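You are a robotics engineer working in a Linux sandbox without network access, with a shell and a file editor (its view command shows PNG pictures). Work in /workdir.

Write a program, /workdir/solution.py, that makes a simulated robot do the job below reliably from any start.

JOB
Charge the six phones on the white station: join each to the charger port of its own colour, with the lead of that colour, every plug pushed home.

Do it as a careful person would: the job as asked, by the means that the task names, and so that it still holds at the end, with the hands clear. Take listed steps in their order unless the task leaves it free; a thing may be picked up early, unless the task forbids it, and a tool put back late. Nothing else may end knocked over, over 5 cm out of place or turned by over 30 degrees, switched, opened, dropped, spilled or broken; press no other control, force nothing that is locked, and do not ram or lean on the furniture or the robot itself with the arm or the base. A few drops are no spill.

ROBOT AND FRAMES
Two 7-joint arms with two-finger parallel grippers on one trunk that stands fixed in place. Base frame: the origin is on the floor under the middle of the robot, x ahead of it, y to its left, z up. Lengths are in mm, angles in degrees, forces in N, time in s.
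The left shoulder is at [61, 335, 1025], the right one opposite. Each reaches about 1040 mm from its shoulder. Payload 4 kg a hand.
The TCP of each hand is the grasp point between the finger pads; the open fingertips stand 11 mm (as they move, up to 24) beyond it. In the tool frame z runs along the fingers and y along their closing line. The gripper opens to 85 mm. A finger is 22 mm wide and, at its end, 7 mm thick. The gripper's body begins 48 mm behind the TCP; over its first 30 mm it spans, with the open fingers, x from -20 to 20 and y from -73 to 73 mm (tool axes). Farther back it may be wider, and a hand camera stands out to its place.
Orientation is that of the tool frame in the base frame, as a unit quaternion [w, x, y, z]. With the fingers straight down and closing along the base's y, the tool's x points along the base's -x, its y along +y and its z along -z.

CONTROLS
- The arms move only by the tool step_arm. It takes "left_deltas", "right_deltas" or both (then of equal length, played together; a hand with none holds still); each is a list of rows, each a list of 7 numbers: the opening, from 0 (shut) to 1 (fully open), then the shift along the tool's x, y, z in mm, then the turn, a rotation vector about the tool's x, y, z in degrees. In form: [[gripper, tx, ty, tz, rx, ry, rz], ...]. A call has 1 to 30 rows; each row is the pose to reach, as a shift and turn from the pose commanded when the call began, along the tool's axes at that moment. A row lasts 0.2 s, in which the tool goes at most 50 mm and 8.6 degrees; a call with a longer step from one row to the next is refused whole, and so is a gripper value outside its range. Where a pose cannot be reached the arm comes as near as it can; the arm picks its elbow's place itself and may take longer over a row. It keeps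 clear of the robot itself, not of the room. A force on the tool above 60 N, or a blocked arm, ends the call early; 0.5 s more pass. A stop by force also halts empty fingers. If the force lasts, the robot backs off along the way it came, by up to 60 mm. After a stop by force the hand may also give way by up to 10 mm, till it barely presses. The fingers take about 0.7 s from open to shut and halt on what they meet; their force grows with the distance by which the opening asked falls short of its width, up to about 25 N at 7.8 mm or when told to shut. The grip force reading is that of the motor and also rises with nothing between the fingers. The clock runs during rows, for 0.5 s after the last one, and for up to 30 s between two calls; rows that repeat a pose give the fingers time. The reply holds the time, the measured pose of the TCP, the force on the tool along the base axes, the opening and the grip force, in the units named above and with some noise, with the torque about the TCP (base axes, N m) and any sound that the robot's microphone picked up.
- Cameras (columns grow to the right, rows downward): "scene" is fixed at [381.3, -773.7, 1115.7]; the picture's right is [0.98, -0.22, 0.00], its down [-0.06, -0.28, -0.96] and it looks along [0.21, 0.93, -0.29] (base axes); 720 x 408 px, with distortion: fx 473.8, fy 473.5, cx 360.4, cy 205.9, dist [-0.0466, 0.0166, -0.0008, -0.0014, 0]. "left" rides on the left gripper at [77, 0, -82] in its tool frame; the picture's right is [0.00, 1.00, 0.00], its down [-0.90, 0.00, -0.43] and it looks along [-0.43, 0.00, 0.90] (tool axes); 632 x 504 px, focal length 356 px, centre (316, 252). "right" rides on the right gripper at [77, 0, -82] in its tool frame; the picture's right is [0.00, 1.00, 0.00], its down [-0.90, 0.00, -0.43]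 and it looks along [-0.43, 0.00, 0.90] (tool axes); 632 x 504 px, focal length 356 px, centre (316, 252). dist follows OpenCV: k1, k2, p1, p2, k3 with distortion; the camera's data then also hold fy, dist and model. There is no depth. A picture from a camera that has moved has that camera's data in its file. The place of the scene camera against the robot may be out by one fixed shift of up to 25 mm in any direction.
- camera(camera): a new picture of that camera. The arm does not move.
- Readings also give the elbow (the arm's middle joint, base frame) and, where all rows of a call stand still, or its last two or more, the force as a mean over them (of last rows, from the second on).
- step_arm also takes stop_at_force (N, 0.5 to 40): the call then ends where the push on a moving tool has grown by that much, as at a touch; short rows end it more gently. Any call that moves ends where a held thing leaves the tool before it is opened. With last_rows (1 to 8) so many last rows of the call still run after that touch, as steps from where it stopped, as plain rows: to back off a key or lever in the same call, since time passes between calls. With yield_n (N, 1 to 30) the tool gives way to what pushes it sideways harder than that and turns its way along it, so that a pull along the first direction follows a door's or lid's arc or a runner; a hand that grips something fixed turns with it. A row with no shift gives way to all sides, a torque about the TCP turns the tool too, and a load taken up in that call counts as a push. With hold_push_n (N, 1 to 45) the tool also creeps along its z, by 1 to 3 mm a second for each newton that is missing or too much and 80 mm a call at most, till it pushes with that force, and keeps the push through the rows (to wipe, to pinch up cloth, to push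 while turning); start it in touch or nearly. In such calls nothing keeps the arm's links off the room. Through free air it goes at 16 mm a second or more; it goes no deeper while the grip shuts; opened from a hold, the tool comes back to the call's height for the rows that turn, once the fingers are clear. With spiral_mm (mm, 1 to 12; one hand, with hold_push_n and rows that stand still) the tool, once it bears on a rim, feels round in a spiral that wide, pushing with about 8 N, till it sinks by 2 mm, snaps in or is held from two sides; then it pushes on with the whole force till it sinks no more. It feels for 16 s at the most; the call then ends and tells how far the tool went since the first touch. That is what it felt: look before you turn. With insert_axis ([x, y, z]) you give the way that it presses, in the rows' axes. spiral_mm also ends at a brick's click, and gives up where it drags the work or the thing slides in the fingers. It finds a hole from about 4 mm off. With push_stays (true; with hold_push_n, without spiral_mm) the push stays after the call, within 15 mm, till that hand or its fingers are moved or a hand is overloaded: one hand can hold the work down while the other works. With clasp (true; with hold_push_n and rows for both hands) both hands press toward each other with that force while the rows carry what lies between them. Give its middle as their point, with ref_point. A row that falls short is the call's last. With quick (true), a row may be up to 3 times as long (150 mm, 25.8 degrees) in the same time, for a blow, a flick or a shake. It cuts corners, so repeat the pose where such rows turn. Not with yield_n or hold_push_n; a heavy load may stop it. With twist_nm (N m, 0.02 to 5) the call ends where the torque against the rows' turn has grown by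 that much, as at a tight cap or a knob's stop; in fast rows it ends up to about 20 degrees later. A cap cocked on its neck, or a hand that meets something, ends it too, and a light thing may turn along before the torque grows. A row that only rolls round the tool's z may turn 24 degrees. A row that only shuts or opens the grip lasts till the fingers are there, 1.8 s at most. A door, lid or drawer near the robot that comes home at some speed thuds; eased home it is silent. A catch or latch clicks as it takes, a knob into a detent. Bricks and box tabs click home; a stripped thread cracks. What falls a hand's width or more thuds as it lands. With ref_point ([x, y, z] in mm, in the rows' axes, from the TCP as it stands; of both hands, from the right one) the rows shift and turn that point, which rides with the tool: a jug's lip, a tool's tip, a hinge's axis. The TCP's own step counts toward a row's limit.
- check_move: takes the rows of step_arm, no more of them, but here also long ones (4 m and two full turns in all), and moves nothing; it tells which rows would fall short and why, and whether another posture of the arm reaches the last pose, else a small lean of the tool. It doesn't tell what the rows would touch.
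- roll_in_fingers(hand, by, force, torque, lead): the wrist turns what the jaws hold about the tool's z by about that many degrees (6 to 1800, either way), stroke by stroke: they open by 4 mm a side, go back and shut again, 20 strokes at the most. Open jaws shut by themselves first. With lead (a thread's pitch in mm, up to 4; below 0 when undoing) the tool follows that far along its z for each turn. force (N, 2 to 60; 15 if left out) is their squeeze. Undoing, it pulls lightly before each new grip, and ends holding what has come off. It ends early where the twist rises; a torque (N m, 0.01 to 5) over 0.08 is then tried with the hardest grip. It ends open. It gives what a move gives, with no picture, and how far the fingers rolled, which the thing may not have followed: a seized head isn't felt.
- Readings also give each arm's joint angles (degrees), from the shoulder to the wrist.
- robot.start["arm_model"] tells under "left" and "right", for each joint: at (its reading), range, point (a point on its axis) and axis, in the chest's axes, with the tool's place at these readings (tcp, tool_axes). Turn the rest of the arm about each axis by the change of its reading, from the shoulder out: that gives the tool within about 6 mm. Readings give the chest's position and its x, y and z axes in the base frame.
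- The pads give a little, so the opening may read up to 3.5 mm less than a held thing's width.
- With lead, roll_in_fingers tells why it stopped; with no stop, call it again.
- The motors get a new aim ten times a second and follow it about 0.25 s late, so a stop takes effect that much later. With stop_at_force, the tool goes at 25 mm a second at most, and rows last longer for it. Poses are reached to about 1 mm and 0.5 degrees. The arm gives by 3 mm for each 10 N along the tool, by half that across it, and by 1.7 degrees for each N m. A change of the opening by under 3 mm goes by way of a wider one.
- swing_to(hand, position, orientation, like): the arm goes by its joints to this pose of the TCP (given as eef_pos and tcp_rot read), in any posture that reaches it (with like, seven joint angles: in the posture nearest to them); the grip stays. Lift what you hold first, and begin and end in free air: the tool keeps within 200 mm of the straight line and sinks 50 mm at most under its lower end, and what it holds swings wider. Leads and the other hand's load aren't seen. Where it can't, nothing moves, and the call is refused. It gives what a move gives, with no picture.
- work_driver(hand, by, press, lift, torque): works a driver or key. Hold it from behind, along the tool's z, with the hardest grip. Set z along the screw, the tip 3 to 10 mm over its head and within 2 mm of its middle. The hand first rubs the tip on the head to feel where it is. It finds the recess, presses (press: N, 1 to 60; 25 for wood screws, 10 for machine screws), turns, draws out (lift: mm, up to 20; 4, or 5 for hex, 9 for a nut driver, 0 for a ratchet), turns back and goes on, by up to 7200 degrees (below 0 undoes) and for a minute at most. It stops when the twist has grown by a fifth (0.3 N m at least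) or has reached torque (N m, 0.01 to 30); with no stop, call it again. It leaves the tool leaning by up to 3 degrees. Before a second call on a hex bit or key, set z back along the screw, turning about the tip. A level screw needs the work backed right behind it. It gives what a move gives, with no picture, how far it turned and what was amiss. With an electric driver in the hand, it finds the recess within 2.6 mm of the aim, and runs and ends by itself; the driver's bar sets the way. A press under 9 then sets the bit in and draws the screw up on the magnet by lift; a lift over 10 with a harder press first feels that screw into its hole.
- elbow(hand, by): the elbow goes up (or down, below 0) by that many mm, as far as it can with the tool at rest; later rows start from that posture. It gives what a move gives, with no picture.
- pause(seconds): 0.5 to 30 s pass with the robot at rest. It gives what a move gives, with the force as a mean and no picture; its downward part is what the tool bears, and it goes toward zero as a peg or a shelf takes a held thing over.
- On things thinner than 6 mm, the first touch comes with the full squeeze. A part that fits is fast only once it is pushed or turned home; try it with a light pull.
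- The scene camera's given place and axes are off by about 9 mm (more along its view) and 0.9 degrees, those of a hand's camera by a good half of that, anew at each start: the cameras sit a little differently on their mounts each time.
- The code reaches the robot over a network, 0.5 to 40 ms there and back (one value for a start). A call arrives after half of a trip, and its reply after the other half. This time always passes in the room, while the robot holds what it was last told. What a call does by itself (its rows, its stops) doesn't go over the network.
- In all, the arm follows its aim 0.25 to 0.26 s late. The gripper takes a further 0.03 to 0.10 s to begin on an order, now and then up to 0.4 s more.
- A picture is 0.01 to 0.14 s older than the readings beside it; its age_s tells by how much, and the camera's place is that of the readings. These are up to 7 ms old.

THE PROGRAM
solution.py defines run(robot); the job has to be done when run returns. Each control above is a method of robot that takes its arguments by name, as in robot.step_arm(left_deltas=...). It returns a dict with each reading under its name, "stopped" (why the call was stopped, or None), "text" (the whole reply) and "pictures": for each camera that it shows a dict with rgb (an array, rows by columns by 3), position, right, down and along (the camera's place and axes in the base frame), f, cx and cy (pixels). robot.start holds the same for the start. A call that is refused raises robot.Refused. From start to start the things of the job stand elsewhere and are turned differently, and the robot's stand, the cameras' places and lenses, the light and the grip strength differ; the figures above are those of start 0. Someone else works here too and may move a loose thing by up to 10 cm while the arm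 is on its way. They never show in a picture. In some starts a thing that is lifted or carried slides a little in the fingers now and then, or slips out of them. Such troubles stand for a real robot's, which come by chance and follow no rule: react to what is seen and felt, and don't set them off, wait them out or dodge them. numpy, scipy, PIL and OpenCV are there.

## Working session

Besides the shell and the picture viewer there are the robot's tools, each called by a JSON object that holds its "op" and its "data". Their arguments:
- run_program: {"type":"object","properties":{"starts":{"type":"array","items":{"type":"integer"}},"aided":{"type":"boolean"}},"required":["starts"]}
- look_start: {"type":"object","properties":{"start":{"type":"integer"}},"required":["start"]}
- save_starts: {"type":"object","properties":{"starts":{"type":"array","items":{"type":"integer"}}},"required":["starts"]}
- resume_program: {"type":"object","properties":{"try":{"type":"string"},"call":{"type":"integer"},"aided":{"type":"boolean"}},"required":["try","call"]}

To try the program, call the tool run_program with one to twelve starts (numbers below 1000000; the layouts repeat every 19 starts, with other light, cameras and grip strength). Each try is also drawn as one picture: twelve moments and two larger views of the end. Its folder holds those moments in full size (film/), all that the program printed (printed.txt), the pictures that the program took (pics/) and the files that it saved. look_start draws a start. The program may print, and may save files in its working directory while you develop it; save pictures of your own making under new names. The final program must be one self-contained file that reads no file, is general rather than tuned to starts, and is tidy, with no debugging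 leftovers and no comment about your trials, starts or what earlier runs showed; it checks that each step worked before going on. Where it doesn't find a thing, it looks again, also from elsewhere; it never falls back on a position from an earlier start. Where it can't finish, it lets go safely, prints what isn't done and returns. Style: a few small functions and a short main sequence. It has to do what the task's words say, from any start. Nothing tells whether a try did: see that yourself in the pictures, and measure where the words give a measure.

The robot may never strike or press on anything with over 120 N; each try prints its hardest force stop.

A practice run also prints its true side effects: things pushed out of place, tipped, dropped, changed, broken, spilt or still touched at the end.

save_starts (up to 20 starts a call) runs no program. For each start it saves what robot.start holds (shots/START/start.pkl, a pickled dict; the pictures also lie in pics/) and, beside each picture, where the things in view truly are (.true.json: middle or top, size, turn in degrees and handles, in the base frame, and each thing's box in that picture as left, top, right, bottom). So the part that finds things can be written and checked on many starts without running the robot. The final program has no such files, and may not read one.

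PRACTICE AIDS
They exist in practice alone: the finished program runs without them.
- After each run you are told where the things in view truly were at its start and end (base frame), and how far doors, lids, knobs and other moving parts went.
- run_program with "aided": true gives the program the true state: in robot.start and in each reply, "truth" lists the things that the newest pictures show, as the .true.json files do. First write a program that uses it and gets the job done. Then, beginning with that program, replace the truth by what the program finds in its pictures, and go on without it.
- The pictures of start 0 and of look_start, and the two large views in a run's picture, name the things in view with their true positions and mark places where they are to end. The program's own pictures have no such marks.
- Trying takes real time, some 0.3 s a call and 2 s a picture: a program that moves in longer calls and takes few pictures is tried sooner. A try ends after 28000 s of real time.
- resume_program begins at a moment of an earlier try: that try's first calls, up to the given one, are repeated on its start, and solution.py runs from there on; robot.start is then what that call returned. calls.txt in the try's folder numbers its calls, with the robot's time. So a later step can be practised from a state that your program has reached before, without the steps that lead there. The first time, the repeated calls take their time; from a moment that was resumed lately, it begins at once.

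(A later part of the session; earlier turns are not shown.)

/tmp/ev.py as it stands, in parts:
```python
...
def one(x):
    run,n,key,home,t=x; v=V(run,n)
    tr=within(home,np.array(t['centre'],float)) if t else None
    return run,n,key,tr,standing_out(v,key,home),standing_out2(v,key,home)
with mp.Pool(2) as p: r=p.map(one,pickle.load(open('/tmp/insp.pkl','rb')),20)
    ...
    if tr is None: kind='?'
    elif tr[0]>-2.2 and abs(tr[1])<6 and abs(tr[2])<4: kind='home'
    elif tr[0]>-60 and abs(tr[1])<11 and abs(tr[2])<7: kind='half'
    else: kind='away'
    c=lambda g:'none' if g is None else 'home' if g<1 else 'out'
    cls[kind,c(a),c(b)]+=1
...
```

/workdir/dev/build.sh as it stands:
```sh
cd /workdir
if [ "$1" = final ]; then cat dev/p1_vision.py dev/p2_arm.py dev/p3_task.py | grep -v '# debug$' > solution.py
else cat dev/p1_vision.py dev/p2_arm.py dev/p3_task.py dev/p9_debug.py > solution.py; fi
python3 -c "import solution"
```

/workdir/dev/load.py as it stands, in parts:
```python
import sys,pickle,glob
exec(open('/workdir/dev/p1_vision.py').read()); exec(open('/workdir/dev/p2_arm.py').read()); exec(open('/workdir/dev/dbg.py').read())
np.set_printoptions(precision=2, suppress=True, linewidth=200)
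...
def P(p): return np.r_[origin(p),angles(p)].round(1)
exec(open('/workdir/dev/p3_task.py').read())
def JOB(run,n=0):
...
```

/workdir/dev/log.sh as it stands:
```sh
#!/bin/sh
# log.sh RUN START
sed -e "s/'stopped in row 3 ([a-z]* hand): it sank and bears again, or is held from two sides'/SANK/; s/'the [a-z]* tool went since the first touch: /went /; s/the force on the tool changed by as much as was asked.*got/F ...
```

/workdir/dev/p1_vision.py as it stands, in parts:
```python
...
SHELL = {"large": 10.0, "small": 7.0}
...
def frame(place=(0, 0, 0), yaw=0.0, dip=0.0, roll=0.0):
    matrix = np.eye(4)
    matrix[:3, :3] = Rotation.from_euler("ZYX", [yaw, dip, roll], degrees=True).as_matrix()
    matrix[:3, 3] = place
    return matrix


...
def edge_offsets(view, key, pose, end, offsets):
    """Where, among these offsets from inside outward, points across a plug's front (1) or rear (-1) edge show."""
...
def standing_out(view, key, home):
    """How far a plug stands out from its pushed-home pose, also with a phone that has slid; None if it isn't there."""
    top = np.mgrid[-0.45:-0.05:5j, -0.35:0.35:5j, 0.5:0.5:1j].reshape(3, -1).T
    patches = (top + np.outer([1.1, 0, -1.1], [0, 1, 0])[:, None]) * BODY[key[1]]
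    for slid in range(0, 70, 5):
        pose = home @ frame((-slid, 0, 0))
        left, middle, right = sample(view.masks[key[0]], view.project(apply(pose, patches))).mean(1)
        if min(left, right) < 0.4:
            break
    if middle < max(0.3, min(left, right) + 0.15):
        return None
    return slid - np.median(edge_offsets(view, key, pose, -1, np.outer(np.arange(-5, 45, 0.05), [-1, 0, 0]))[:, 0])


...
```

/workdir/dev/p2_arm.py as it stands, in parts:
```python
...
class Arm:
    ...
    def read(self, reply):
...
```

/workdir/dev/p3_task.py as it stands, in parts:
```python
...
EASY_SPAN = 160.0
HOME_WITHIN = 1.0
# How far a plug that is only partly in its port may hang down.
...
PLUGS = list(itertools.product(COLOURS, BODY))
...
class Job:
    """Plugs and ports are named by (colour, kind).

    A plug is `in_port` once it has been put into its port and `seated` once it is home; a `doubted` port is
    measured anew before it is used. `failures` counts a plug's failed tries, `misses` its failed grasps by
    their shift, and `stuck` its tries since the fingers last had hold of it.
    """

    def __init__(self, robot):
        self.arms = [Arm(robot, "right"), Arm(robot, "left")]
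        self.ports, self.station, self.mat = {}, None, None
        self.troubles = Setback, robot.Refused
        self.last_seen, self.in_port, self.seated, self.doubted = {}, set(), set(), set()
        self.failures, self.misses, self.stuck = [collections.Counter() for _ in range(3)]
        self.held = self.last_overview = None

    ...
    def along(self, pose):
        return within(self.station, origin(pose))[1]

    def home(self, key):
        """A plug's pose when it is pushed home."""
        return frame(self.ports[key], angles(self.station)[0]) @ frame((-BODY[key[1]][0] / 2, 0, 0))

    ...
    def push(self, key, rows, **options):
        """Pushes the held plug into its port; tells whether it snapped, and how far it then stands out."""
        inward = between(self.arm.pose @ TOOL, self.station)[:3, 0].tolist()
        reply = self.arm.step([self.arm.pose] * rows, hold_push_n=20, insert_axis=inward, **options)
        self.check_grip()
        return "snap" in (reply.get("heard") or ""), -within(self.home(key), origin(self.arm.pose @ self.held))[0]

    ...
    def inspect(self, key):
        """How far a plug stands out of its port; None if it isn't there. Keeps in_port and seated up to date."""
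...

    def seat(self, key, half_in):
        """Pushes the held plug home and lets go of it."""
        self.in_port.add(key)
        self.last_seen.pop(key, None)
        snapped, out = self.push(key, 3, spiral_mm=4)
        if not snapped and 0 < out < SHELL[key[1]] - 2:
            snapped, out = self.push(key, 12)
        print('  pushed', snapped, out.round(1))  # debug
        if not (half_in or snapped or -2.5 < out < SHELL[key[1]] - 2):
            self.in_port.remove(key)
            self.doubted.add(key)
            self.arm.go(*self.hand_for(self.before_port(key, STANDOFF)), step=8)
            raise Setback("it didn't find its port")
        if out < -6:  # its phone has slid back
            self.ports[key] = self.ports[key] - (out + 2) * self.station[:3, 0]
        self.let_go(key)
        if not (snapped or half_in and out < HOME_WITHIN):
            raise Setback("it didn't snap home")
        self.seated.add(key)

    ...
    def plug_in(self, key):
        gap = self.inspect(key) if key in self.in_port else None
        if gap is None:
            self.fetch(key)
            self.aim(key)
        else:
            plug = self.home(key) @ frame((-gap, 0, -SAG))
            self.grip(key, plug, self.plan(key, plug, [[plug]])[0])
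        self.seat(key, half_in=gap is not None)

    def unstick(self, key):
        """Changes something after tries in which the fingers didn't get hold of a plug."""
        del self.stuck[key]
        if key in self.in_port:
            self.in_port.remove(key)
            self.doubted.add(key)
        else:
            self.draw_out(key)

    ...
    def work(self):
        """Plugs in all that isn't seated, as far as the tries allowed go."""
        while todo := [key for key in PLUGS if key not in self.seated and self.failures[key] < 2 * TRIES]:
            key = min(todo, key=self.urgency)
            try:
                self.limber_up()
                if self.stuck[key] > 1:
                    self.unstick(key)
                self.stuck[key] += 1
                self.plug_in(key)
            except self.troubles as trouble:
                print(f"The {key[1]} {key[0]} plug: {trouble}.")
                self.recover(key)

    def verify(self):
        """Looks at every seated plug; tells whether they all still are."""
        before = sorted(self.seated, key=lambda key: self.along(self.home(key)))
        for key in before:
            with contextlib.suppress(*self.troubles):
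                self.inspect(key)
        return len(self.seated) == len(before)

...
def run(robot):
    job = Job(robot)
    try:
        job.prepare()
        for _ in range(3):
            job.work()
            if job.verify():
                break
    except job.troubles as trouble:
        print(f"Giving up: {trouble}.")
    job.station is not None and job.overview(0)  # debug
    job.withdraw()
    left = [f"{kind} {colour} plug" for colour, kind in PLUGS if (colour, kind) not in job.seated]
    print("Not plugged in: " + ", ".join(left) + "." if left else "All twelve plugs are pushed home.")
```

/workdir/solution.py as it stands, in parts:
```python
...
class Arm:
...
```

View /tmp/a.png

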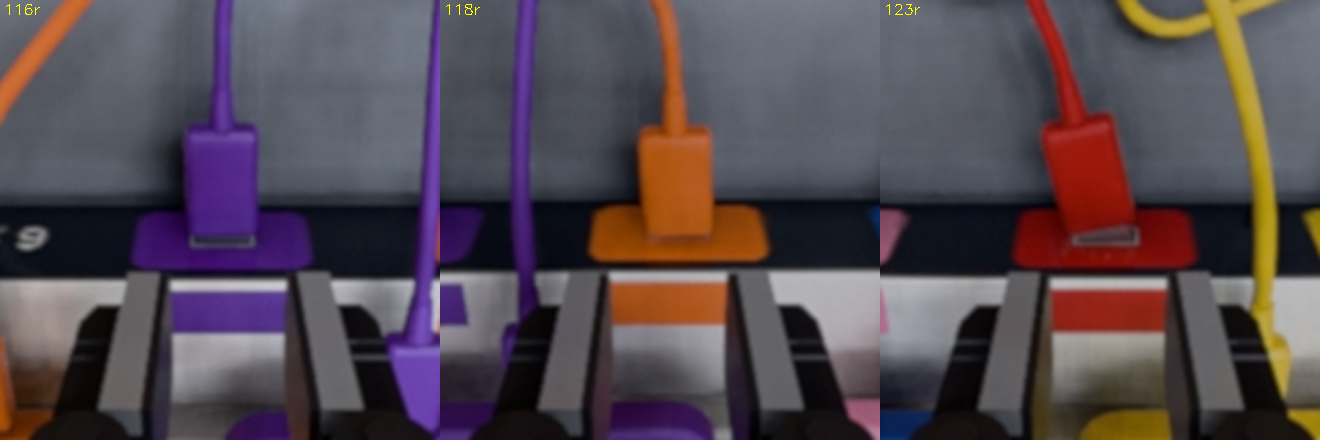

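```bash
cd /workdir; cat dev/ed.py; cat dev/p9_debug.py; cat dev/p8_drop.py; cat > /tmp/e.py <<'E'
import re
def sub(f,a,b):
    s=open(f).read(); assert s.count(a)==1,(a,s.count(a)); open(f,'w').write(s.replace(a,b))
V,T='/workdir/dev/p1_vision.py','/workdir/dev/p3_task.py'
sub(V,"""    return slid - np.median(edge_offsets(view, key, pose, -1, np.outer(np.arange(-5, 45, 0.05), [-1, 0, 0]))[:, 0])
""","""    # The plug may sit a little to one side: it is where its rear edge shows straightest.
    outward, readings = np.outer(np.arange(-5, 45, 0.05), [-1, 0, 0]), []
    for aside in np.linspace(-6, 6, 9):
        edge = -edge_offsets(view, key, pose @ frame((0, aside, 0)), -1, outward)[:, 0]
        gap = np.median(edge)
        readings.append((np.minimum(np.abs(edge - gap), 3).mean() + 0.05 * (abs(gap) + abs(aside)), gap))
    return slid + min(readings)[1]
""")
sub(T,"HOME_WITHIN = 1.0","HOME_WITHIN = 0.3")
sub(T,'''    def seat(self, key, half_in):
        """Pushes the held plug home and lets go of it."""
''','''    def seat(self, key, gap):
        """Pushes the held plug home and lets go of it; `gap` is how far it stands out if it is in its port already."""
        half_in = gap is not None
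''')
sub(T,"""        snapped, out = self.push(key, 3, spiral_mm=4)
""","""        # Feeling round with a plug that is well inside its port would drag the phone along.
        at_rim = not half_in or -4 < gap - SHELL[key[1]] < 6
        snapped, out = self.push(key, 3, spiral_mm=4) if at_rim else self.push(key, 16)
""")
sub(T,"self.seat(key, half_in=gap is not None)","self.seat(key, gap)")
sub(T,'''        """Changes something after tries in which the fingers didn't get hold of a plug."""
        del self.stuck[key]
        if key in self.in_port:
''','''        """After tries in which the fingers didn't get hold of a plug: changes something, unless it is home."""
        del self.stuck[key]
        gap = self.inspect(key) if key in self.pushed else None
        if gap is not None and gap < HOME_WITHIN:
            self.in_port.add(key)
            self.seated.add(key)
        elif key in self.in_port:
''')
sub(T,"""                    self.unstick(key)
                self.stuck[key] += 1
                self.plug_in(key)
""","""                    self.unstick(key)
                else:
                    self.stuck[key] += 1
                    self.plug_in(key)
""")
sub(T,"""        self.last_seen, self.in_port, self.seated, self.doubted = {}, set(), set(), set()
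""","""        self.last_seen = {}
        self.pushed, self.in_port, self.seated, self.doubted = set(), set(), set(), set()
""")
sub(T,"""        half_in = gap is not None
        self.in_port.add(key)
""","""        half_in = gap is not None
        self.pushed.add(key)
        self.in_port.add(key)
""")
sub(T,"""    A plug is `in_port` once it has been put into its port and `seated` once it is home; a `doubted` port is
    measured anew before it is used. `failures` counts a plug's failed tries, `misses` its failed grasps by
    their shift, and `stuck` its tries since the fingers last had hold of it.
""","""    A plug is `pushed` once it has been put to its port, `in_port` while it is in there and `seated` while it is
    home; a `doubted` port is measured anew before it is used. `failures` counts a plug's failed tries, `misses`
    its failed grasps by their shift, and `stuck` its tries since the fingers last had hold of it.
""")
E
python3 /tmp/e.py; cat > /tmp/new.py <<'E'
def standing_out2(view,key,home): return standing_out(view,key,home),0,0
E
sed -i "s/'home' if g<1 else/'home' if g<0.3 else/; s/tr\[0\]>-2.2 and/tr[0]>(-2 if key[1]=='small' else -1.2) and/; s/tr,standing_out(v,key,home),/tr,None,/" /tmp/ev.py; python3 /tmp/ev.py
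```

```text
def sub(s,a,b):
    assert s.count(a)==1,(s.count(a),a); return s.replace(a,b)
def block(s,a,b,new):
    assert s.count(a)==1,(s.count(a),a)
    i=s.index(a); j=s.index(b,i) if b else len(s); return s[:i]+new+s[j:]


# ======== development logging ========
import pickle, time as _time
np.set_printoptions(precision=2, suppress=True, linewidth=200)
_D = {'n': 0, 'truth': {}, 't': 0, 'calls': 0, 'key': None}
_LOG = open('all.log', 'w') if __name__ != 'solution' else None
class _Spy:
    def __init__(s, robot): s._r = robot; s.start = robot.start; s.Refused = robot.Refused
    def __getattr__(s, name):
        def call(**kw):
            r = getattr(s._r, name)(**kw)
            _D['calls'] += 1; _D['t'] = r.get('t', _D['t']); _D['last'] = r
            if name == 'camera' and 'truth' in r: _D['truth'] = {t['name']: t for t in r['truth']}
            extra = [l[:170] for l in r['text'].split('\n') if not l.startswith(('t:', 'left_', 'right_', 'chest', 'taken', 'stops so far', 'every row', 'left joints', 'right joints'))]
            extra = [l.replace('; the commanded pose is now the measured one', '') for l in extra]
            _LOG.write(f"{_D['calls']} {_D['t']} {name} " + ' '.join(f"{h[0]} {r.get(h + '_eef_pos')} {r.get(h + '_width')} {r.get(h + '_force')} {r.get(h + '_joint angles')}" for h in ('left', 'right') if h + '_deltas' in kw or h in kw.values()) + f' {extra}\n'); _LOG.flush()
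            if extra and name != 'check_move': print('   #', _D['calls'], _D['t'], name, extra)
            for h in ('left', 'right'):
                if np.linalg.norm(r.get(h + '_force', 0)) > 4 and 'spiral_mm' not in kw: print('   #', _D['calls'], 'force', h, r[h + '_force'], r[h + '_eef_pos'])
            return r
        return call
def _tr(key):
    t = _D['truth'].get(f'{key[1]} {key[0]} plug')
    return t and (t['centre'], (t['yaw'] + 270) % 360 - 180, 90 - t.get('tilt', 0))
_look = Arm.look
def _look2(self):
    v = _look(self); _D['n'] += 1; v.n = _D['n']
    pic = dict(_D['last']['pictures'][self.side]); pic['rgb'] = cv2.imencode('.png', pic['rgb'])[1]
    pickle.dump(dict(pic=pic, mount=self.mount, hand=self.pose, side=self.side, width=self.width, truth=_D['truth'], key=_D['key'], call=_D['calls']), open(f'v{v.n:03d}.pkl', 'wb'))
    return v
Arm.look = _look2
_mp = measure_plug
def measure_plug(views, key, *a):
    s, p = _mp(views, key, *a)
    if key == _D['key'] and (len(views) > 2 or s < 0.8) or key != _D['key'] and s > 0.72: print('  measure', [v.n for v in views], key, round(s, 2), None if p is None else np.r_[origin(p), angles(p)].round(1), _tr(key) or '')
    return s, p
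def _wrap(name):
    f = getattr(Job, name)
    def g(self, *a, **k):
        if a and isinstance(a[0], tuple): _D['key'] = a[0]
        print(f'[{_D["calls"]} t={_D["t"]} v={_D["n"]}]', name, *[x for x in a if isinstance(x, (tuple, str))])
        try: return f(self, *a, **k)
        finally: pickle.dump(dict(ports=self.ports, station=self.station, mounts={a.side: a.mount for a in self.arms}, seated=self.seated, in_port=self.in_port, last_seen=self.last_seen, first=self.arms[0].side), open(f'job{_D["calls"]:04d}.pkl', 'wb'))
    setattr(Job, name, g)
for _n in ('survey', 'plug_in', 'recover'): _wrap(_n)
_run = run
def run(robot):
    t = _time.time()
    try:
        with open('log.txt', 'w', buffering=1) as f, contextlib.redirect_stdout(f): _run(_Spy(robot))
    finally:
        L = [l for l in open('log.txt') if l.startswith(('The ', 'All', 'Not', 'Giving')) and 'dropped' not in l]; print(sum('DROP' in l for l in L), 'drops', sum('plug:' in l for l in L), 'setbacks', L[-1:], 'real', round(_time.time() - t), 'sim', _D['t'], 'pics', _D['n'])


# ======== practice harness: lets carried plugs fall, to test the recovery ========
_mv = Job.move
_F = {'n': 0, 'rng': None}
def _move(self, *goals, **o):
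    if _F['rng'] is None: _F['rng'] = np.random.default_rng(int(abs(np.sum(self.arm.robot.start['left_force']) * 1e3 + self.arm.robot.start['pictures']['left']['rgb'].sum())) if 'pictures' in self.arm.robot.start and self.arm.robot.start['pictures'] else 1)
    p = 0 if self.held is None or _F['n'] >= 3 else 0.45 if len(goals) > 5 else 0.2 if o.get('step') == 20 else 0.005 if o.get('stop_at_force') == 8 else 0
    if _F['rng'].random() >= p: return _mv(self, *goals, **o)
    _F['n'] += 1; a = self.arm
    poses = a.path(goals, o['step'], 6) + [goals[-1]] * 2; k = _F['rng'].integers(0, len(poses) - 2 if _F['rng'].random() < 0.25 else min(14, len(poses) - 2))
    poses = poses[:k + 2]
    while len(poses) > 30: n = min(30, len(poses) - 5); a.step(poses[:n]); poses = poses[n:]
    rows = a.rows(poses)
    for r in rows[a.side + '_deltas'][-2:]: r[0] = 0.3
    a.read(a.robot.step_arm(**rows)); a.grip(0)
    print('The DROP', _D['key'], len(goals), k, within(self.station, origin(a.pose @ self.held)).round(), a.width)
    raise Setback('dropped')
Job.move = _move
16/125 76 ('pink', 'small') half [-2.  -1.3 -1.1] None 0.2 0.0 0.0
17/129 223 ('yellow', 'large') home [ 0.4 -0.6  0.1] None 0.7 0.0 0.0
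17/129 241 ('blue', 'small') home [ 0.7  1.5 -0.5] None 8.5 0.0 0.0
17/129 244 ('yellow', 'large') home [0.4 0.4 0.1] None 0.7 0.0 0.0
19/178 107 ('orange', 'large') ? None None 2.8 0.0 0.0
19/178 180 ('orange', 'large') ? None None 4.5 0.0 0.0
19/180 100 ('yellow', 'large') home [-0.4 -0.8 -0. ] None 0.6 0.0 0.0
19/180 125 ('yellow', 'large') home [-0.4 -0.8 -0. ] None 0.8 0.0 0.0
19/184 136 ('red', 'large') home [ 0.3  0.4 -1. ] None 0.4 0.0 0.0
23/190 223 ('orange', 'large') ? None None None 0.0 0.0
23/191 117 ('red', 'large') home [ 0.7 -0.8 -0.8] None 0.7 0.0 0.0
23/191 146 ('yellow', 'large') home [1.9 0.3 0.2] None 5.5 0.0 0.0
23/193 279 ('red', 'small') half [-2.7 -5.9  2.3] None -0.8 0.0 0.0
23/193 280 ('red', 'small') half [-2.7 -5.9  2.3] None -1.0 0.0 0.0
23/193 281 ('red', 'small') half [-2.7 -5.9  2.3] None -0.5 0.0 0.0
23/193 282 ('red', 'small') half [-2.7 -5.9  2.3] None -1.0 0.0 0.0
23/193 283 ('red', 'small') half [-2.7 -5.9  2.3] None -0.9 0.0 0.0
23/193 284 ('red', 'small') half [-2.7 -5.9  2.3] None -0.2 0.0 0.0
23/195 198 ('yellow', 'large') home [ 0.5 -0.9  0.7] None 0.4 0.0 0.0
23/195 259 ('yellow', 'large') home [ 0.5 -0.9 -0.3] None 6.1 0.0 0.0
23/195 261 ('yellow', 'large') home [ 0.5 -0.9 -0.3] None 6.2 0.0 0.0
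23/195 263 ('yellow', 'large') home [ 0.5 -0.9 -0.3] None 6.4 0.0 0.0
23/195 264 ('yellow', 'large') home [ 0.5 -0.9 -0.3] None 0.3 0.0 0.0
23/195 265 ('yellow', 'large') home [ 0.5 -0.9 -0.3] None 6.6 0.0 0.0
23/195 266 ('yellow', 'large') home [ 0.5  0.1 -1.3] None 0.4 0.0 0.0
24/199 132 ('red', 'small') home [-1.4 -0.9 -0.7] None 0.6 0.0 0.0
24/202 76 ('yellow', 'large') home [-0.3 -0.5  1.2] None 0.3 0.0 0.0
24/202 176 ('red', 'large') home [0.6 0.5 0.1] None 13.8 0.0 0.0
24/202 179 ('yellow', 'small') home [-1.3  4.3 -0.5] None 0.6 0.0 0.0
24/202 180 ('yellow', 'small') home [-1.3  4.3 -0.5] None 8.2 0.0 0.0
24/202 182 ('yellow', 'large') home [-0.3 -0.5  0.2] None 2.0 0.0 0.0
24/202 183 ('yellow', 'large') home [-0.3 -0.5  0.2] None 1.5 0.0 0.0
24/202 185 ('yellow', 'large') home [-0.3 -0.5  0.2] None 15.8 0.0 0.0
24/202 186 ('yellow', 'large') home [-0.3 -0.5  0.2] None 1.9 0.0 0.0
24/202 187 ('yellow', 'large') home [-0.3 -0.5  0.2] None 0.3 0.0 0.0
24/202 283 ('red', 'large') home [ 1.6 -0.5  0.1] None 11.7 0.0 0.0
24/203 78 ('yellow', 'small') home [-1.8 -1.4 -0.7] None 0.6 0.0 0.0
24/203 146 ('yellow', 'small') home [-1.8 -0.4 -0.7] None 0.6 0.0 0.0
24/206 99 ('yellow', 'large') home [-0.6  1.2 -0.3] None 0.4 0.0 0.0
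24/206 100 ('yellow', 'large') home [-0.6  1.2 -0.3] None 1.1 0.0 0.0
24/206 101 ('yellow', 'large') home [-0.6  1.2 -0.3] None 0.4 0.0 0.0
24/206 103 ('yellow', 'large') home [-0.6  1.2 -0.3] None 0.4 0.0 0.0
24/206 104 ('yellow', 'large') home [-0.6  1.2 -0.3] None 0.9 0.0 0.0
25/218 111 ('blue', 'small') half [-1.5 -9.7  3.2] None None 0.0 0.0
25/218 112 ('blue', 'small') half [-1.5 -9.7  3.2] None None 0.0 0.0
25/218 113 ('blue', 'small') half [-1.5 -9.7  3.2] None None 0.0 0.0
25/218 328 ('pink', 'large') home [ 0.6 -0.7 -1.3] None None 0.0 0.0
25/218 329 ('pink', 'large') home [ 0.6 -0.7 -1.3] None None 0.0 0.0
25/218 330 ('pink', 'large') home [ 0.6 -0.7 -1.3] None None 0.0 0.0
('?', 'none', 'home') 152
('?', 'none', 'none') 1
('?', 'none', 'out') 2
('away', 'none', 'none') 197
('away', 'none', 'out') 46
('half', 'none', 'home') 7
('half', 'none', 'none') 3
('half', 'none', 'out') 104
('home', 'none', 'home') 877
('home', 'none', 'none') 3
('home', 'none', 'out') 33
```

```bash
cd /workdir; cat > /tmp/e.py <<'E'
def sub(f,a,b):
    s=open(f).read(); assert s.count(a)==1,(a,s.count(a)); open(f,'w').write(s.replace(a,b))
T='/workdir/dev/p3_task.py'
sub(T,"HOME_WITHIN = 0.3","# A plug counts as home if it seems to stand out by less than this: in a picture, and under the full push.\nHOME_BY_SIGHT, HOME_BY_FEEL = 0.3, 1.0")
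sub(T,"half_in and out < HOME_WITHIN","half_in and out < HOME_BY_FEEL")
s=open(T).read().replace("HOME_WITHIN","HOME_BY_SIGHT"); open(T,'w').write(s)
sub(T,"""        for _ in range(3):
            job.work()
            if job.verify():
                break
""","""        job.work()
        for _ in range(3):
            if job.verify():
                break
            job.work()
""")
E
python3 /tmp/e.py; cat > dev/p8_push.py <<'E'


# ======== practice harness: weak first pushes and needless second ones ========
_prep = Job.prepare
def _prepare(self):
    _prep(self)
    for key in PLUGS:
        if key[0] not in ('red', 'yellow'): self.failures[key] = 99
Job.prepare = _prepare
_st = Arm.step
_H = {'weak': False, 'verified': 0}
def _step(self, poses, **o):
    if 'hold_push_n' in o and _H['weak']: o['hold_push_n'] = 8.5
    return _st(self, poses, **o)
Arm.step = _step
_seat = Job.seat
def _seat2(self, key, gap):
    _H['weak'] = key not in self.pushed
    _seat(self, key, gap)
Job.seat = _seat2
_ver = Job.verify
def _verify(self):
    ok = _ver(self); _H['verified'] += 1
    if _H['verified'] == 1: self.seated.clear(); return False
    return ok
Job.verify = _verify
E
sh dev/build.sh; cat dev/p8_push.py >> solution.py; python3 -c "import solution"
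```

```text
(no output)
```

{"op": "run_program", "data": {"starts": [223,224,225,226], "aided": true}}

```text
start 223: the program ran to its end; ended at 459 s after 249 calls; force stops 0; side effects: none; picture: runs/026_start223/film.png
truly, at the start (base frame, mm): red lead middle [595.0, 0.0, 770.0]; large red plug middle [575.0, 94.0, 772.0], turned 0.0 degrees; small red plug middle [615.0, 91.0, 771.0], turned 0.0 degrees; yellow lead middle [523.0, -213.0, 770.0]; large yellow plug middle [503.0, -119.0, 772.0], turned 0.0 degrees; small yellow plug middle [543.0, -122.0, 771.0], turned 0.0 degrees; blue lead middle [595.0, 213.0, 770.0]; large blue plug middle [575.0, 307.0, 772.0], turned 0.0 degrees; small blue plug middle [615.0, 304.0, 771.0], turned 0.0 degrees; pink lead middle [523.0, 213.0, 770.0]; large pink plug middle [503.0, 307.0, 772.0], turned 0.0 degrees; small pink plug middle [543.0, 304.0, 771.0], turned 0.0 degrees; purple lead middle [595.0, -213.0, 770.0]; large purple plug middle [575.0, -119.0, 772.0], turned 0.0 degrees; small purple plug middle [615.0, -122.0, 771.0], turned 0.0 degrees; orange lead middle [523.0, 0.0, 770.0]
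truly, at the end (base frame, mm): red lead middle [578.0, 194.0, 790.0]; large red plug middle [639.0, 122.0, 788.0], turned -90.0 degrees; small red plug middle [663.0, 240.0, 823.0], turned -90.0 degrees; yellow lead middle [587.0, 160.0, 789.0]; large yellow plug middle [639.0, 190.0, 789.0], turned -90.0 degrees; small yellow plug middle [661.0, 155.0, 823.0], turned -98.0 degrees; blue lead middle [595.0, 213.0, 770.0]; large blue plug middle [575.0, 307.0, 772.0], turned 0.0 degrees; small blue plug middle [615.0, 304.0, 771.0], turned 0.0 degrees; pink lead middle [523.0, 213.0, 770.0]; large pink plug middle [503.0, 307.0, 772.0], turned 0.0 degrees; small pink plug middle [543.0, 304.0, 771.0], turned 0.0 degrees; purple lead middle [595.0, -213.0, 770.0]; large purple plug middle [575.0, -119.0, 772.0], turned 0.0 degrees; small purple plug middle [615.0, -122.0, 771.0], turned 0.0 degrees; orange lead middle [523.0, 0.0, 770.0]
0 drops 1 setbacks ['Not plugged in: large orange plug, small orange plug, large blue plug, small blue plug, large purple plug, small purple plug, large pink plug, small pink plug.\n'] real 992 sim 458.7 pics 50

start 224: the program ran to its end; ended at 2524 s after 1466 calls; force stops 0; side effects: none; picture: runs/026_start224/film.png
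truly, at the start (base frame, mm): red lead middle [645.0, -150.0, 770.0]; large red plug middle [625.0, -56.0, 772.0], turned 0.0 degrees; small red plug middle [665.0, -59.0, 771.0], turned 0.0 degrees; yellow lead middle [573.0, -363.0, 770.0]; large yellow plug middle [553.0, -269.0, 772.0], turned 0.0 degrees; small yellow plug middle [593.0, -272.0, 771.0], turned 0.0 degrees; blue lead middle [645.0, 63.0, 770.0]; large blue plug middle [625.0, 157.0, 772.0], turned 0.0 degrees; small blue plug middle [665.0, 154.0, 771.0], turned 0.0 degrees; pink lead middle [573.0, 63.0, 770.0]; large pink plug middle [553.0, 157.0, 772.0], turned 0.0 degrees; small pink plug middle [593.0, 154.0, 771.0], turned 0.0 degrees; purple lead middle [645.0, -363.0, 770.0]; large purple plug middle [625.0, -269.0, 772.0], turned 0.0 degrees; small purple plug middle [665.0, -272.0, 771.0], turned 0.0 degrees; orange lead middle [573.0, -150.0, 770.0]
truly, at the end (base frame, mm): red lead middle [626.0, 43.0, 790.0]; large red plug middle [688.0, -28.0, 788.0], turned -90.0 degrees; small red plug middle [711.0, 89.0, 823.0], turned -90.0 degrees; yellow lead middle [649.0, 10.0, 786.0]; large yellow plug middle [688.0, 40.0, 788.0], turned -90.0 degrees; small yellow plug middle [709.0, 34.0, 818.0], turned -121.0 degrees; blue lead middle [645.0, 63.0, 770.0]; large blue plug middle [625.0, 157.0, 772.0], turned 0.0 degrees; small blue plug middle [665.0, 154.0, 771.0], turned 0.0 degrees; pink lead middle [573.0, 63.0, 770.0]; large pink plug middle [553.0, 157.0, 772.0], turned 0.0 degrees; small pink plug middle [593.0, 154.0, 771.0], turned 0.0 degrees; purple lead middle [645.0, -363.0, 770.0]; large purple plug middle [625.0, -269.0, 772.0], turned 0.0 degrees; small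 purple plug middle [665.0, -272.0, 771.0], turned 0.0 degrees; orange lead middle [573.0, -150.0, 770.0]
0 drops 18 setbacks ['Not plugged in: large orange plug, small orange plug, small yellow plug, large blue plug, small blue plug, large purple plug, small purple plug, large pink plug, small pink plug.\n'] real 3674 sim 2524.4 pics 417

start 225: the program ran to its end; ended at 513 s after 300 calls; force stops 0; side effects: none; picture: runs/026_start225/film.png
truly, at the start (base frame, mm): red lead middle [595.0, -50.0, 770.0]; large red plug middle [575.0, 44.0, 772.0], turned 0.0 degrees; small red plug middle [615.0, 41.0, 771.0], turned 0.0 degrees; yellow lead middle [523.0, -263.0, 770.0]; large yellow plug middle [503.0, -169.0, 772.0], turned 0.0 degrees; small yellow plug middle [543.0, -172.0, 771.0], turned 0.0 degrees; blue lead middle [595.0, 163.0, 770.0]; large blue plug middle [575.0, 257.0, 772.0], turned 0.0 degrees; small blue plug middle [615.0, 254.0, 771.0], turned 0.0 degrees; pink lead middle [523.0, 163.0, 770.0]; large pink plug middle [503.0, 257.0, 772.0], turned 0.0 degrees; small pink plug middle [543.0, 254.0, 771.0], turned 0.0 degrees; purple lead middle [595.0, -263.0, 770.0]; large purple plug middle [575.0, -169.0, 772.0], turned 0.0 degrees; small purple plug middle [615.0, -172.0, 771.0], turned 0.0 degrees; orange lead middle [523.0, -50.0, 770.0]
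truly, at the end (base frame, mm): red lead middle [576.0, 142.0, 789.0]; large red plug middle [638.0, 72.0, 788.0], turned -90.0 degrees; small red plug middle [661.0, 189.0, 823.0], turned -90.0 degrees; yellow lead middle [589.0, 105.0, 790.0]; large yellow plug middle [638.0, 140.0, 788.0], turned -90.0 degrees; small yellow plug middle [662.0, 101.0, 824.0], turned -90.0 degrees; blue lead middle [596.0, 163.0, 770.0]; large blue plug middle [575.0, 257.0, 772.0], turned 1.0 degrees; small blue plug middle [615.0, 254.0, 771.0], turned 0.0 degrees; pink lead middle [523.0, 163.0, 770.0]; large pink plug middle [503.0, 257.0, 772.0], turned 0.0 degrees; small pink plug middle [543.0, 254.0, 771.0], turned 0.0 degrees; purple lead middle [595.0, -263.0, 770.0]; large purple plug middle [575.0, -169.0, 772.0], turned 0.0 degrees; small purple plug middle [615.0, -172.0, 771.0], turned 0.0 degrees; orange lead middle [523.0, -50.0, 770.0]
0 drops 2 setbacks ['Not plugged in: large orange plug, small orange plug, large blue plug, small blue plug, large purple plug, small purple plug, large pink plug, small pink plug.\n'] real 1072 sim 512.7 pics 62

start 226: the program ran to its end; ended at 484 s after 279 calls; force stops 0; side effects: none; picture: runs/026_start226/film.png
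truly, at the start (base frame, mm): red lead middle [595.0, -100.0, 770.0]; large red plug middle [575.0, -6.0, 772.0], turned 0.0 degrees; small red plug middle [615.0, -9.0, 771.0], turned 0.0 degrees; yellow lead middle [523.0, -313.0, 770.0]; large yellow plug middle [503.0, -219.0, 772.0], turned 0.0 degrees; small yellow plug middle [543.0, -222.0, 771.0], turned 0.0 degrees; blue lead middle [595.0, 113.0, 770.0]; large blue plug middle [575.0, 207.0, 772.0], turned 0.0 degrees; small blue plug middle [615.0, 204.0, 771.0], turned 0.0 degrees; pink lead middle [523.0, 113.0, 770.0]; large pink plug middle [503.0, 207.0, 772.0], turned 0.0 degrees; small pink plug middle [543.0, 204.0, 771.0], turned 0.0 degrees; purple lead middle [595.0, -313.0, 770.0]; large purple plug middle [575.0, -219.0, 772.0], turned 0.0 degrees; small purple plug middle [615.0, -222.0, 771.0], turned 0.0 degrees; orange lead middle [523.0, -100.0, 770.0]
truly, at the end (base frame, mm): red lead middle [589.0, 95.0, 790.0]; large red plug middle [638.0, 22.0, 788.0], turned -90.0 degrees; small red plug middle [662.0, 140.0, 823.0], turned -90.0 degrees; yellow lead middle [594.0, 49.0, 787.0]; large yellow plug middle [638.0, 90.0, 788.0], turned -90.0 degrees; small yellow plug middle [660.0, 53.0, 823.0], turned -91.0 degrees; blue lead middle [602.0, 112.0, 770.0]; large blue plug middle [576.0, 205.0, 772.0], turned 5.0 degrees; small blue plug middle [615.0, 204.0, 771.0], turned 0.0 degrees; pink lead middle [523.0, 113.0, 770.0]; large pink plug middle [503.0, 207.0, 772.0], turned 0.0 degrees; small pink plug middle [543.0, 204.0, 771.0], turned 0.0 degrees; purple lead middle [595.0, -313.0, 770.0]; large purple plug middle [575.0, -219.0, 772.0], turned 0.0 degrees; small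 purple plug middle [615.0, -222.0, 771.0], turned 0.0 degrees; orange lead middle [523.0, -100.0, 770.0]
0 drops 1 setbacks ['Not plugged in: large orange plug, small orange plug, large blue plug, small blue plug, large purple plug, small purple plug, large pink plug, small pink plug.\n'] real 1028 sim 483.8 pics 59
```

```bash
cd /workdir; for s in 223 225 226; do echo == $s; sh dev/log.sh 26 $s | grep -v "^ route\|^ m \|^ hold\|survey" | sed 's/ short.*\( [0-9.]*\)$/ w\1/; s/ v=[0-9]* plug_in//; s/heard: //; s/# [0-9]* [0-9.]* //; s/True -*[0-9]* .* w/w/' | cut -c1-60 | tr '\n' '|'; echo; done; sh dev/log.sh 26 224 | grep -v "^ route\|^ hold" | cut -c1-120 | head -90
```

```text
== 223
61 redS| grip left 20.5 0 w 12.4| went 4.4 -2 0.8 snap SANK|84 redL| grip left 24 0 w 15.9| went 6.1 1.2 0.7 snap SANK|107 yellowS| grip right 20.5 0 w 12.6| went 4.9 -3 -1.8 snap SANK|133 yellowL| grip left 24 0 w 16.0| went 5.7 0.4 2.1| # 156 force left -8.7 -0.9 -9.2 634.7 190.3 811.8| pushed False 1.7|TheL yellow plug: it didnt snap home.|160 yellowL| inspect yellowL 0.4| grip left 46 0 w 15.9| snap| # 175 force left -20.4 1.8 6.1 634.4 190.2 806.0| inspect redL -0.8| inspect yellowS -1.4| inspect yellowL -2.7| inspect redS -1.1|189 yellowL| inspect yellowL -2.5| grip left 46 -5 w 16.4| # 198 force left -20.3 1.5 6.1 631.8 190.3 804.6| pushed False -2.8|200 yellowS| inspect yellowS -1.8| grip left 42.5 -5 w 12.6| # 209 force left -19.5 2.2 6.5 655.4 151.5 841.2| pushed False -3.0|211 redL| inspect redL -1.3| grip left 46 -5 w 15.8| # 220 force left -19.1 2.7 5.3 632.1 122.5 803.9| pushed False -3.0|222 redS| inspect redS -1.5| grip left 42.5 -5 w 12.6| # 231 force left -18.8 2.7 7.1 656.6 239.3 840.9| pushed False -3.0| inspect redL -2.7| inspect yellowS -0.9| inspect yellowL -2.8|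 inspect redS -3.4|Not plugged in:L orange plugS orange plug large blue plug sm|
== 225
61 redS| grip left 20.5 0 w 12.3| went 4.2 -1.6 0.2 snap SANK|84 redL| grip left 24 0 w 16.1| went 8 -0.8 1.2 snap SANK|107 yellowS| grip right 20.5 0 w 12.7| went 4.9 -2.1 -0.9 snap SANK|133 yellowL| grip right 24 0 w 16.0| went 7.1 -1.3 2 SANK| snap| # 155 force right -8.7 -3 2.3 631.2 139.3 811.0| inspect redL -0.1| inspect yellowS -0.6| inspect yellowL -0.6| inspect redS -0.5|176 yellowL| inspect yellowL -0.2| grip left 46 0 w 16.1| # 185 force left -20.1 1 6.4 633.4 140.2 805.1| pushed False -0.9|187 yellowS| inspect yellowS 0.2| grip left 42.5 0 w 12.1| # 196 force left -19.5 1.9 6.5 657.3 101.6 841.0| pushed False -0.8|198 redL| inspect redL 0.2| "row 3 left: FORCE"| # 205 force left -2.1 -0.3 3.7 626.8 72.3 818.8| grip left 46 0 w 0|TheL red plug: the fingers missed it.|207 redL| inspect redL 0.9| grip left 46 -5 w 16.0| # 222 force left -19.4 4.5 7.2 630.9 71.5 803.2| pushed False -1.0|224 redS| inspect redS -0.9| grip left 42.5 0 w 12.4| # 233 force left -19.9 0.9 5.2 660.2 189.9 841.7| pushed False -2.1| inspect redL -1.4| inspect yellowS 1.8| inspect yellowL -1.3| inspect redS -0.7|253 yellowS| inspect yellowS 7.1| grip left 42.5 0 w 12.4| went 6.7 -0.2 2.8 SANK| # 269 force left -20.1 4.3 4 656.9 100.3 843.2| pushed False 3.1|TheS yellow plug: it didnt snap home.|273 yellowS| inspect yellowS -2.4| grip left 42.5 -5 w 13.1| # 282 force left -20.2 3.7 5.7 654.5 101 840.8| pushed False -2.8| inspect redL -1.7| inspect yellowS -2.3| inspect yellowL -1.8| inspect redS -1.3|Not plugged in:L orange plugS orange plug large blue plug sm|
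== 226
60 redS| grip left 20.5 0 w 12.5| went 4.8 1.2 0.3 snap SANK|84 redL| grip left 24 0 w 16.0| went 5.9 0.1 0.5 snap SANK|107 yellowS| grip right 20.5 0 w 12.6| went 4.2 -1.4 0.2 snap SANK|133 yellowL| grip right 24 0 w 16.1| went 5.7 -1.2 0.3 snap SANK| inspect redL 1.0| inspect yellowS 0.3| inspect yellowL 0.2| inspect redS -0.7|181 yellowL| inspect yellowL 0.2| grip left 46 0 w 15.9| # 190 force left -18.8 6.6 5.2 632.3 89.3 804.3| pushed False -1.5|192 yellowS| inspect yellowS 0.2| grip left 42.5 0 w 12.5| # 201 force left -19.3 5.8 4.6 657.2 50.8 839.6| pushed False -1.1|203 redL| inspect redL -0.3| "row 6 left: FORCE"| # 210 force left -3.2 0 3 630.7 21.4 811.8| grip left 46 0 w 0|TheL red plug: the fingers missed it.|212 redL| inspect redL -0.5| grip left 46 -5 w 16.2| # 221 force left -19.9 6.9 6.3 631.1 21.5 804.7| pushed False -1.9|223 redS| inspect redS -1.7| grip left 42.5 -5 w 12.3| # 232 force left -20 3.7 5.7 656.4 139.5 840.0| pushed False -2.7| inspect redL -1.8| inspect yellowS 0.6| inspect yellowL -1.6| inspect redS -1.9|252 yellowS| inspect yellowS 0.2| grip left 42.5 0 w 12.4| # 261 force left -20.3 5.8 5.4 660.9 50.4 840.5| pushed False -2.8| inspect redL -2.3| inspect yellowS 0.3| inspect yellowL -1.2| inspect redS -1.9|Not plugged in:L orange plugS orange plug large blue plug sm|
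4 v=0 survey
survey 16 11 10 15 10 11 9 6 14 10 7 8 8 0.13 699.3 -129.67 767.44
61 v=18 plug_in redS
 m 19 20 21 redS 0.88 664.9 -57.4 771.6 90.4 -0.1 1.5 665 -59 771 90 0
 grip right 20.5 0 True -2 1. -25. -2. short -0.2 0.1 0.7 13.0
 # 83 156.5 went 3.6 -0.4 0 heard: snap SANK
85 v=22 plug_in redL
 m 23 24 25 redL 0.92 606.3 -25.8 772.1 -93.9 0.4 -1.2 606 -26 772 -94 0
 grip right 24 0 True -6 -0. -7. 1. short 0.8 0. 0.8 15.8
 # 106 210.6 went 5.6 0.5 0.9 heard: snap SANK
108 v=26 plug_in yellowS
 m 27 28 29 yellowS 0.9 592.5 -270.5 772. 90.7 -0.5 2.3 593 -272 771 90 0
 grip right 20.5 0 True -3 1. -15. -2. short -0.1 0.4 0.6 12.4
 # 131 268.9 went 3.9 -2 0.2 heard: snap SANK
133 v=30 plug_in yellowL
 m 31 32 33 yellowL 0.9 655. -204.4 772.6 -89.7 0.3 -0.9 655 -205 772 -90 0
 grip right 24 0 True -6 -0. -7. 1. short 0.6 -0.2 0.7 16.1
 # 154 314 went 6.9 -0.6 1.3 heard: snap SANK
 inspect redL -0.1
 inspect yellowS -0.7
 inspect yellowL -0.3
 inspect redS -0.2
175 v=40 plug_in redL
 inspect redL 0.2
 # 189 360.9 "row 6 right: FORCE"
 # 189 force right -1.9 -0.3 4 679.9 -25.8 810.8
 grip right 46 0 True -27 0. -15. -0. short 1.2 2.1 6. 0
TheL red plug: the fingers missed it.
191 v=43 plug_in redL
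 inspect redL -0.1
 grip right 46 -5 True -26 0. -7. -0. short 0.5 0.1 -0.7 16.1
 # 200 force right -18.2 -5.1 5.1 680.7 -27.8 803.7
 pushed False -1.4
202 v=44 plug_in redS
 inspect redS -0.2
 grip left 42.5 0 True -29 0. -7. -0. short -0.3 -0.5 -0.3 12.6
 # 212 force left -20.5 4.1 3.7 708.1 89.1 839.8
 pushed False -2.0
214 v=45 plug_in yellowL
 inspect yellowL -0.3
 # 221 411 heard: pop "row 3 left: FORCE"
 grip left 46 0 True -27 0. -15. -0. short 0.2 -1. 13.5 0
TheL yellow plug: the fingers missed it.
223 v=46 plug_in yellowL
 inspect yellowL -0.1
 grip left 46 -5 True -26 0. -7. -0. short -0.3 -0.7 0.1 16.4
 # 232 force left -19.5 1.8 4.5 680.2 39.1 803.7
 pushed False -1.8
234 v=47 plug_in yellowS
 inspect yellowS None
 port was 722.23 2.09 823.4 is 720.86 2.81 823.88
 m 57 58 yellowS 0 None 709 34 818 -31 -50
 m 57 59 yellowS 0 None 709 34 818 -31 -50
 m 60 61 yellowS 0 None 709 34 818 -31 -50
 m 60 62 yellowS 0 None 709 34 818 -31 -50
 m 63 64 yellowS 0 None 709 34 818 -31 -50
 m 65 66 yellowS 0.48 637.3 11.1 788.2 -125.2 -25.6 -69.8 709 34 818 -31 -50
 m 65 67 yellowS 0 None 709 34 818 -31 -50
TheS yellow plug: it is nowhere to be seen.
307 v=69 plug_in yellowS
 m 70 71 yellowS 0 None 709 34 818 -31 -50
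 m 70 72 yellowS 0 None 709 34 818 -31 -50
 m 73 74 yellowS 0 None 709 34 818 -31 -50
 m 73 75 yellowS 0 None 709 34 818 -31 -50
 m 73 76 yellowS 0 None 709 34 818 -31 -50
 m 77 78 yellowS 0 None 709 34 818 -31 -50
 m 77 79 yellowS 0 None 709 34 818 -31 -50
 m 80 81 yellowS 0 None 709 34 818 -31 -50
 m 80 82 yellowS 0 None 709 34 818 -31 -50
 m 80 83 yellowS 0 None 709 34 818 -31 -50
 m 84 85 yellowS 0 None 709 34 818 -31 -50
TheS yellow plug: it is nowhere to be seen.
 inspect yellowS None
 trail 6 4
392 v=95 plug_in yellowS
 port was 720.86 2.81 823.88 is 721. 2.8 823.67
 m 102 103 yellowS 0.47 687.6 41.8 795.1 -118.5 -2.1 -6.7 709 34 818 -31 -50
 m 102 104 yellowS 0 None 709 34 818 -31 -50
 m 105 106 yellowS 0.53 680.1 36.9 797.9 150.4 43.9 -40.9 709 34 818 -31 -50
 m 105 107 yellowS 0 None 709 34 818 -31 -50
 m 105 108 yellowS 0.52 676. 42.1 799.2 9. -78.6 -53.1 709 34 818 -31 -50
 m 109 110 yellowS 0 None 709 34 818 -31 -50
 m 111 112 yellowS 0 None 709 34 818 -31 -50
 m 111 113 yellowS 0 None 709 34 818 -31 -50
TheS yellow plug: it is nowhere to be seen.
459 v=115 plug_in yellowS
 m 116 117 yellowS 0 None 709 34 818 -31 -50
 m 116 118 yellowS 0 None 709 34 818 -31 -50
 m 119 120 yellowS 0 None 709 34 818 -31 -50
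 m 119 121 yellowS 0.49 692.1 37. 788.9 -115. -3.9 3.3 709 34 818 -31 -50
```

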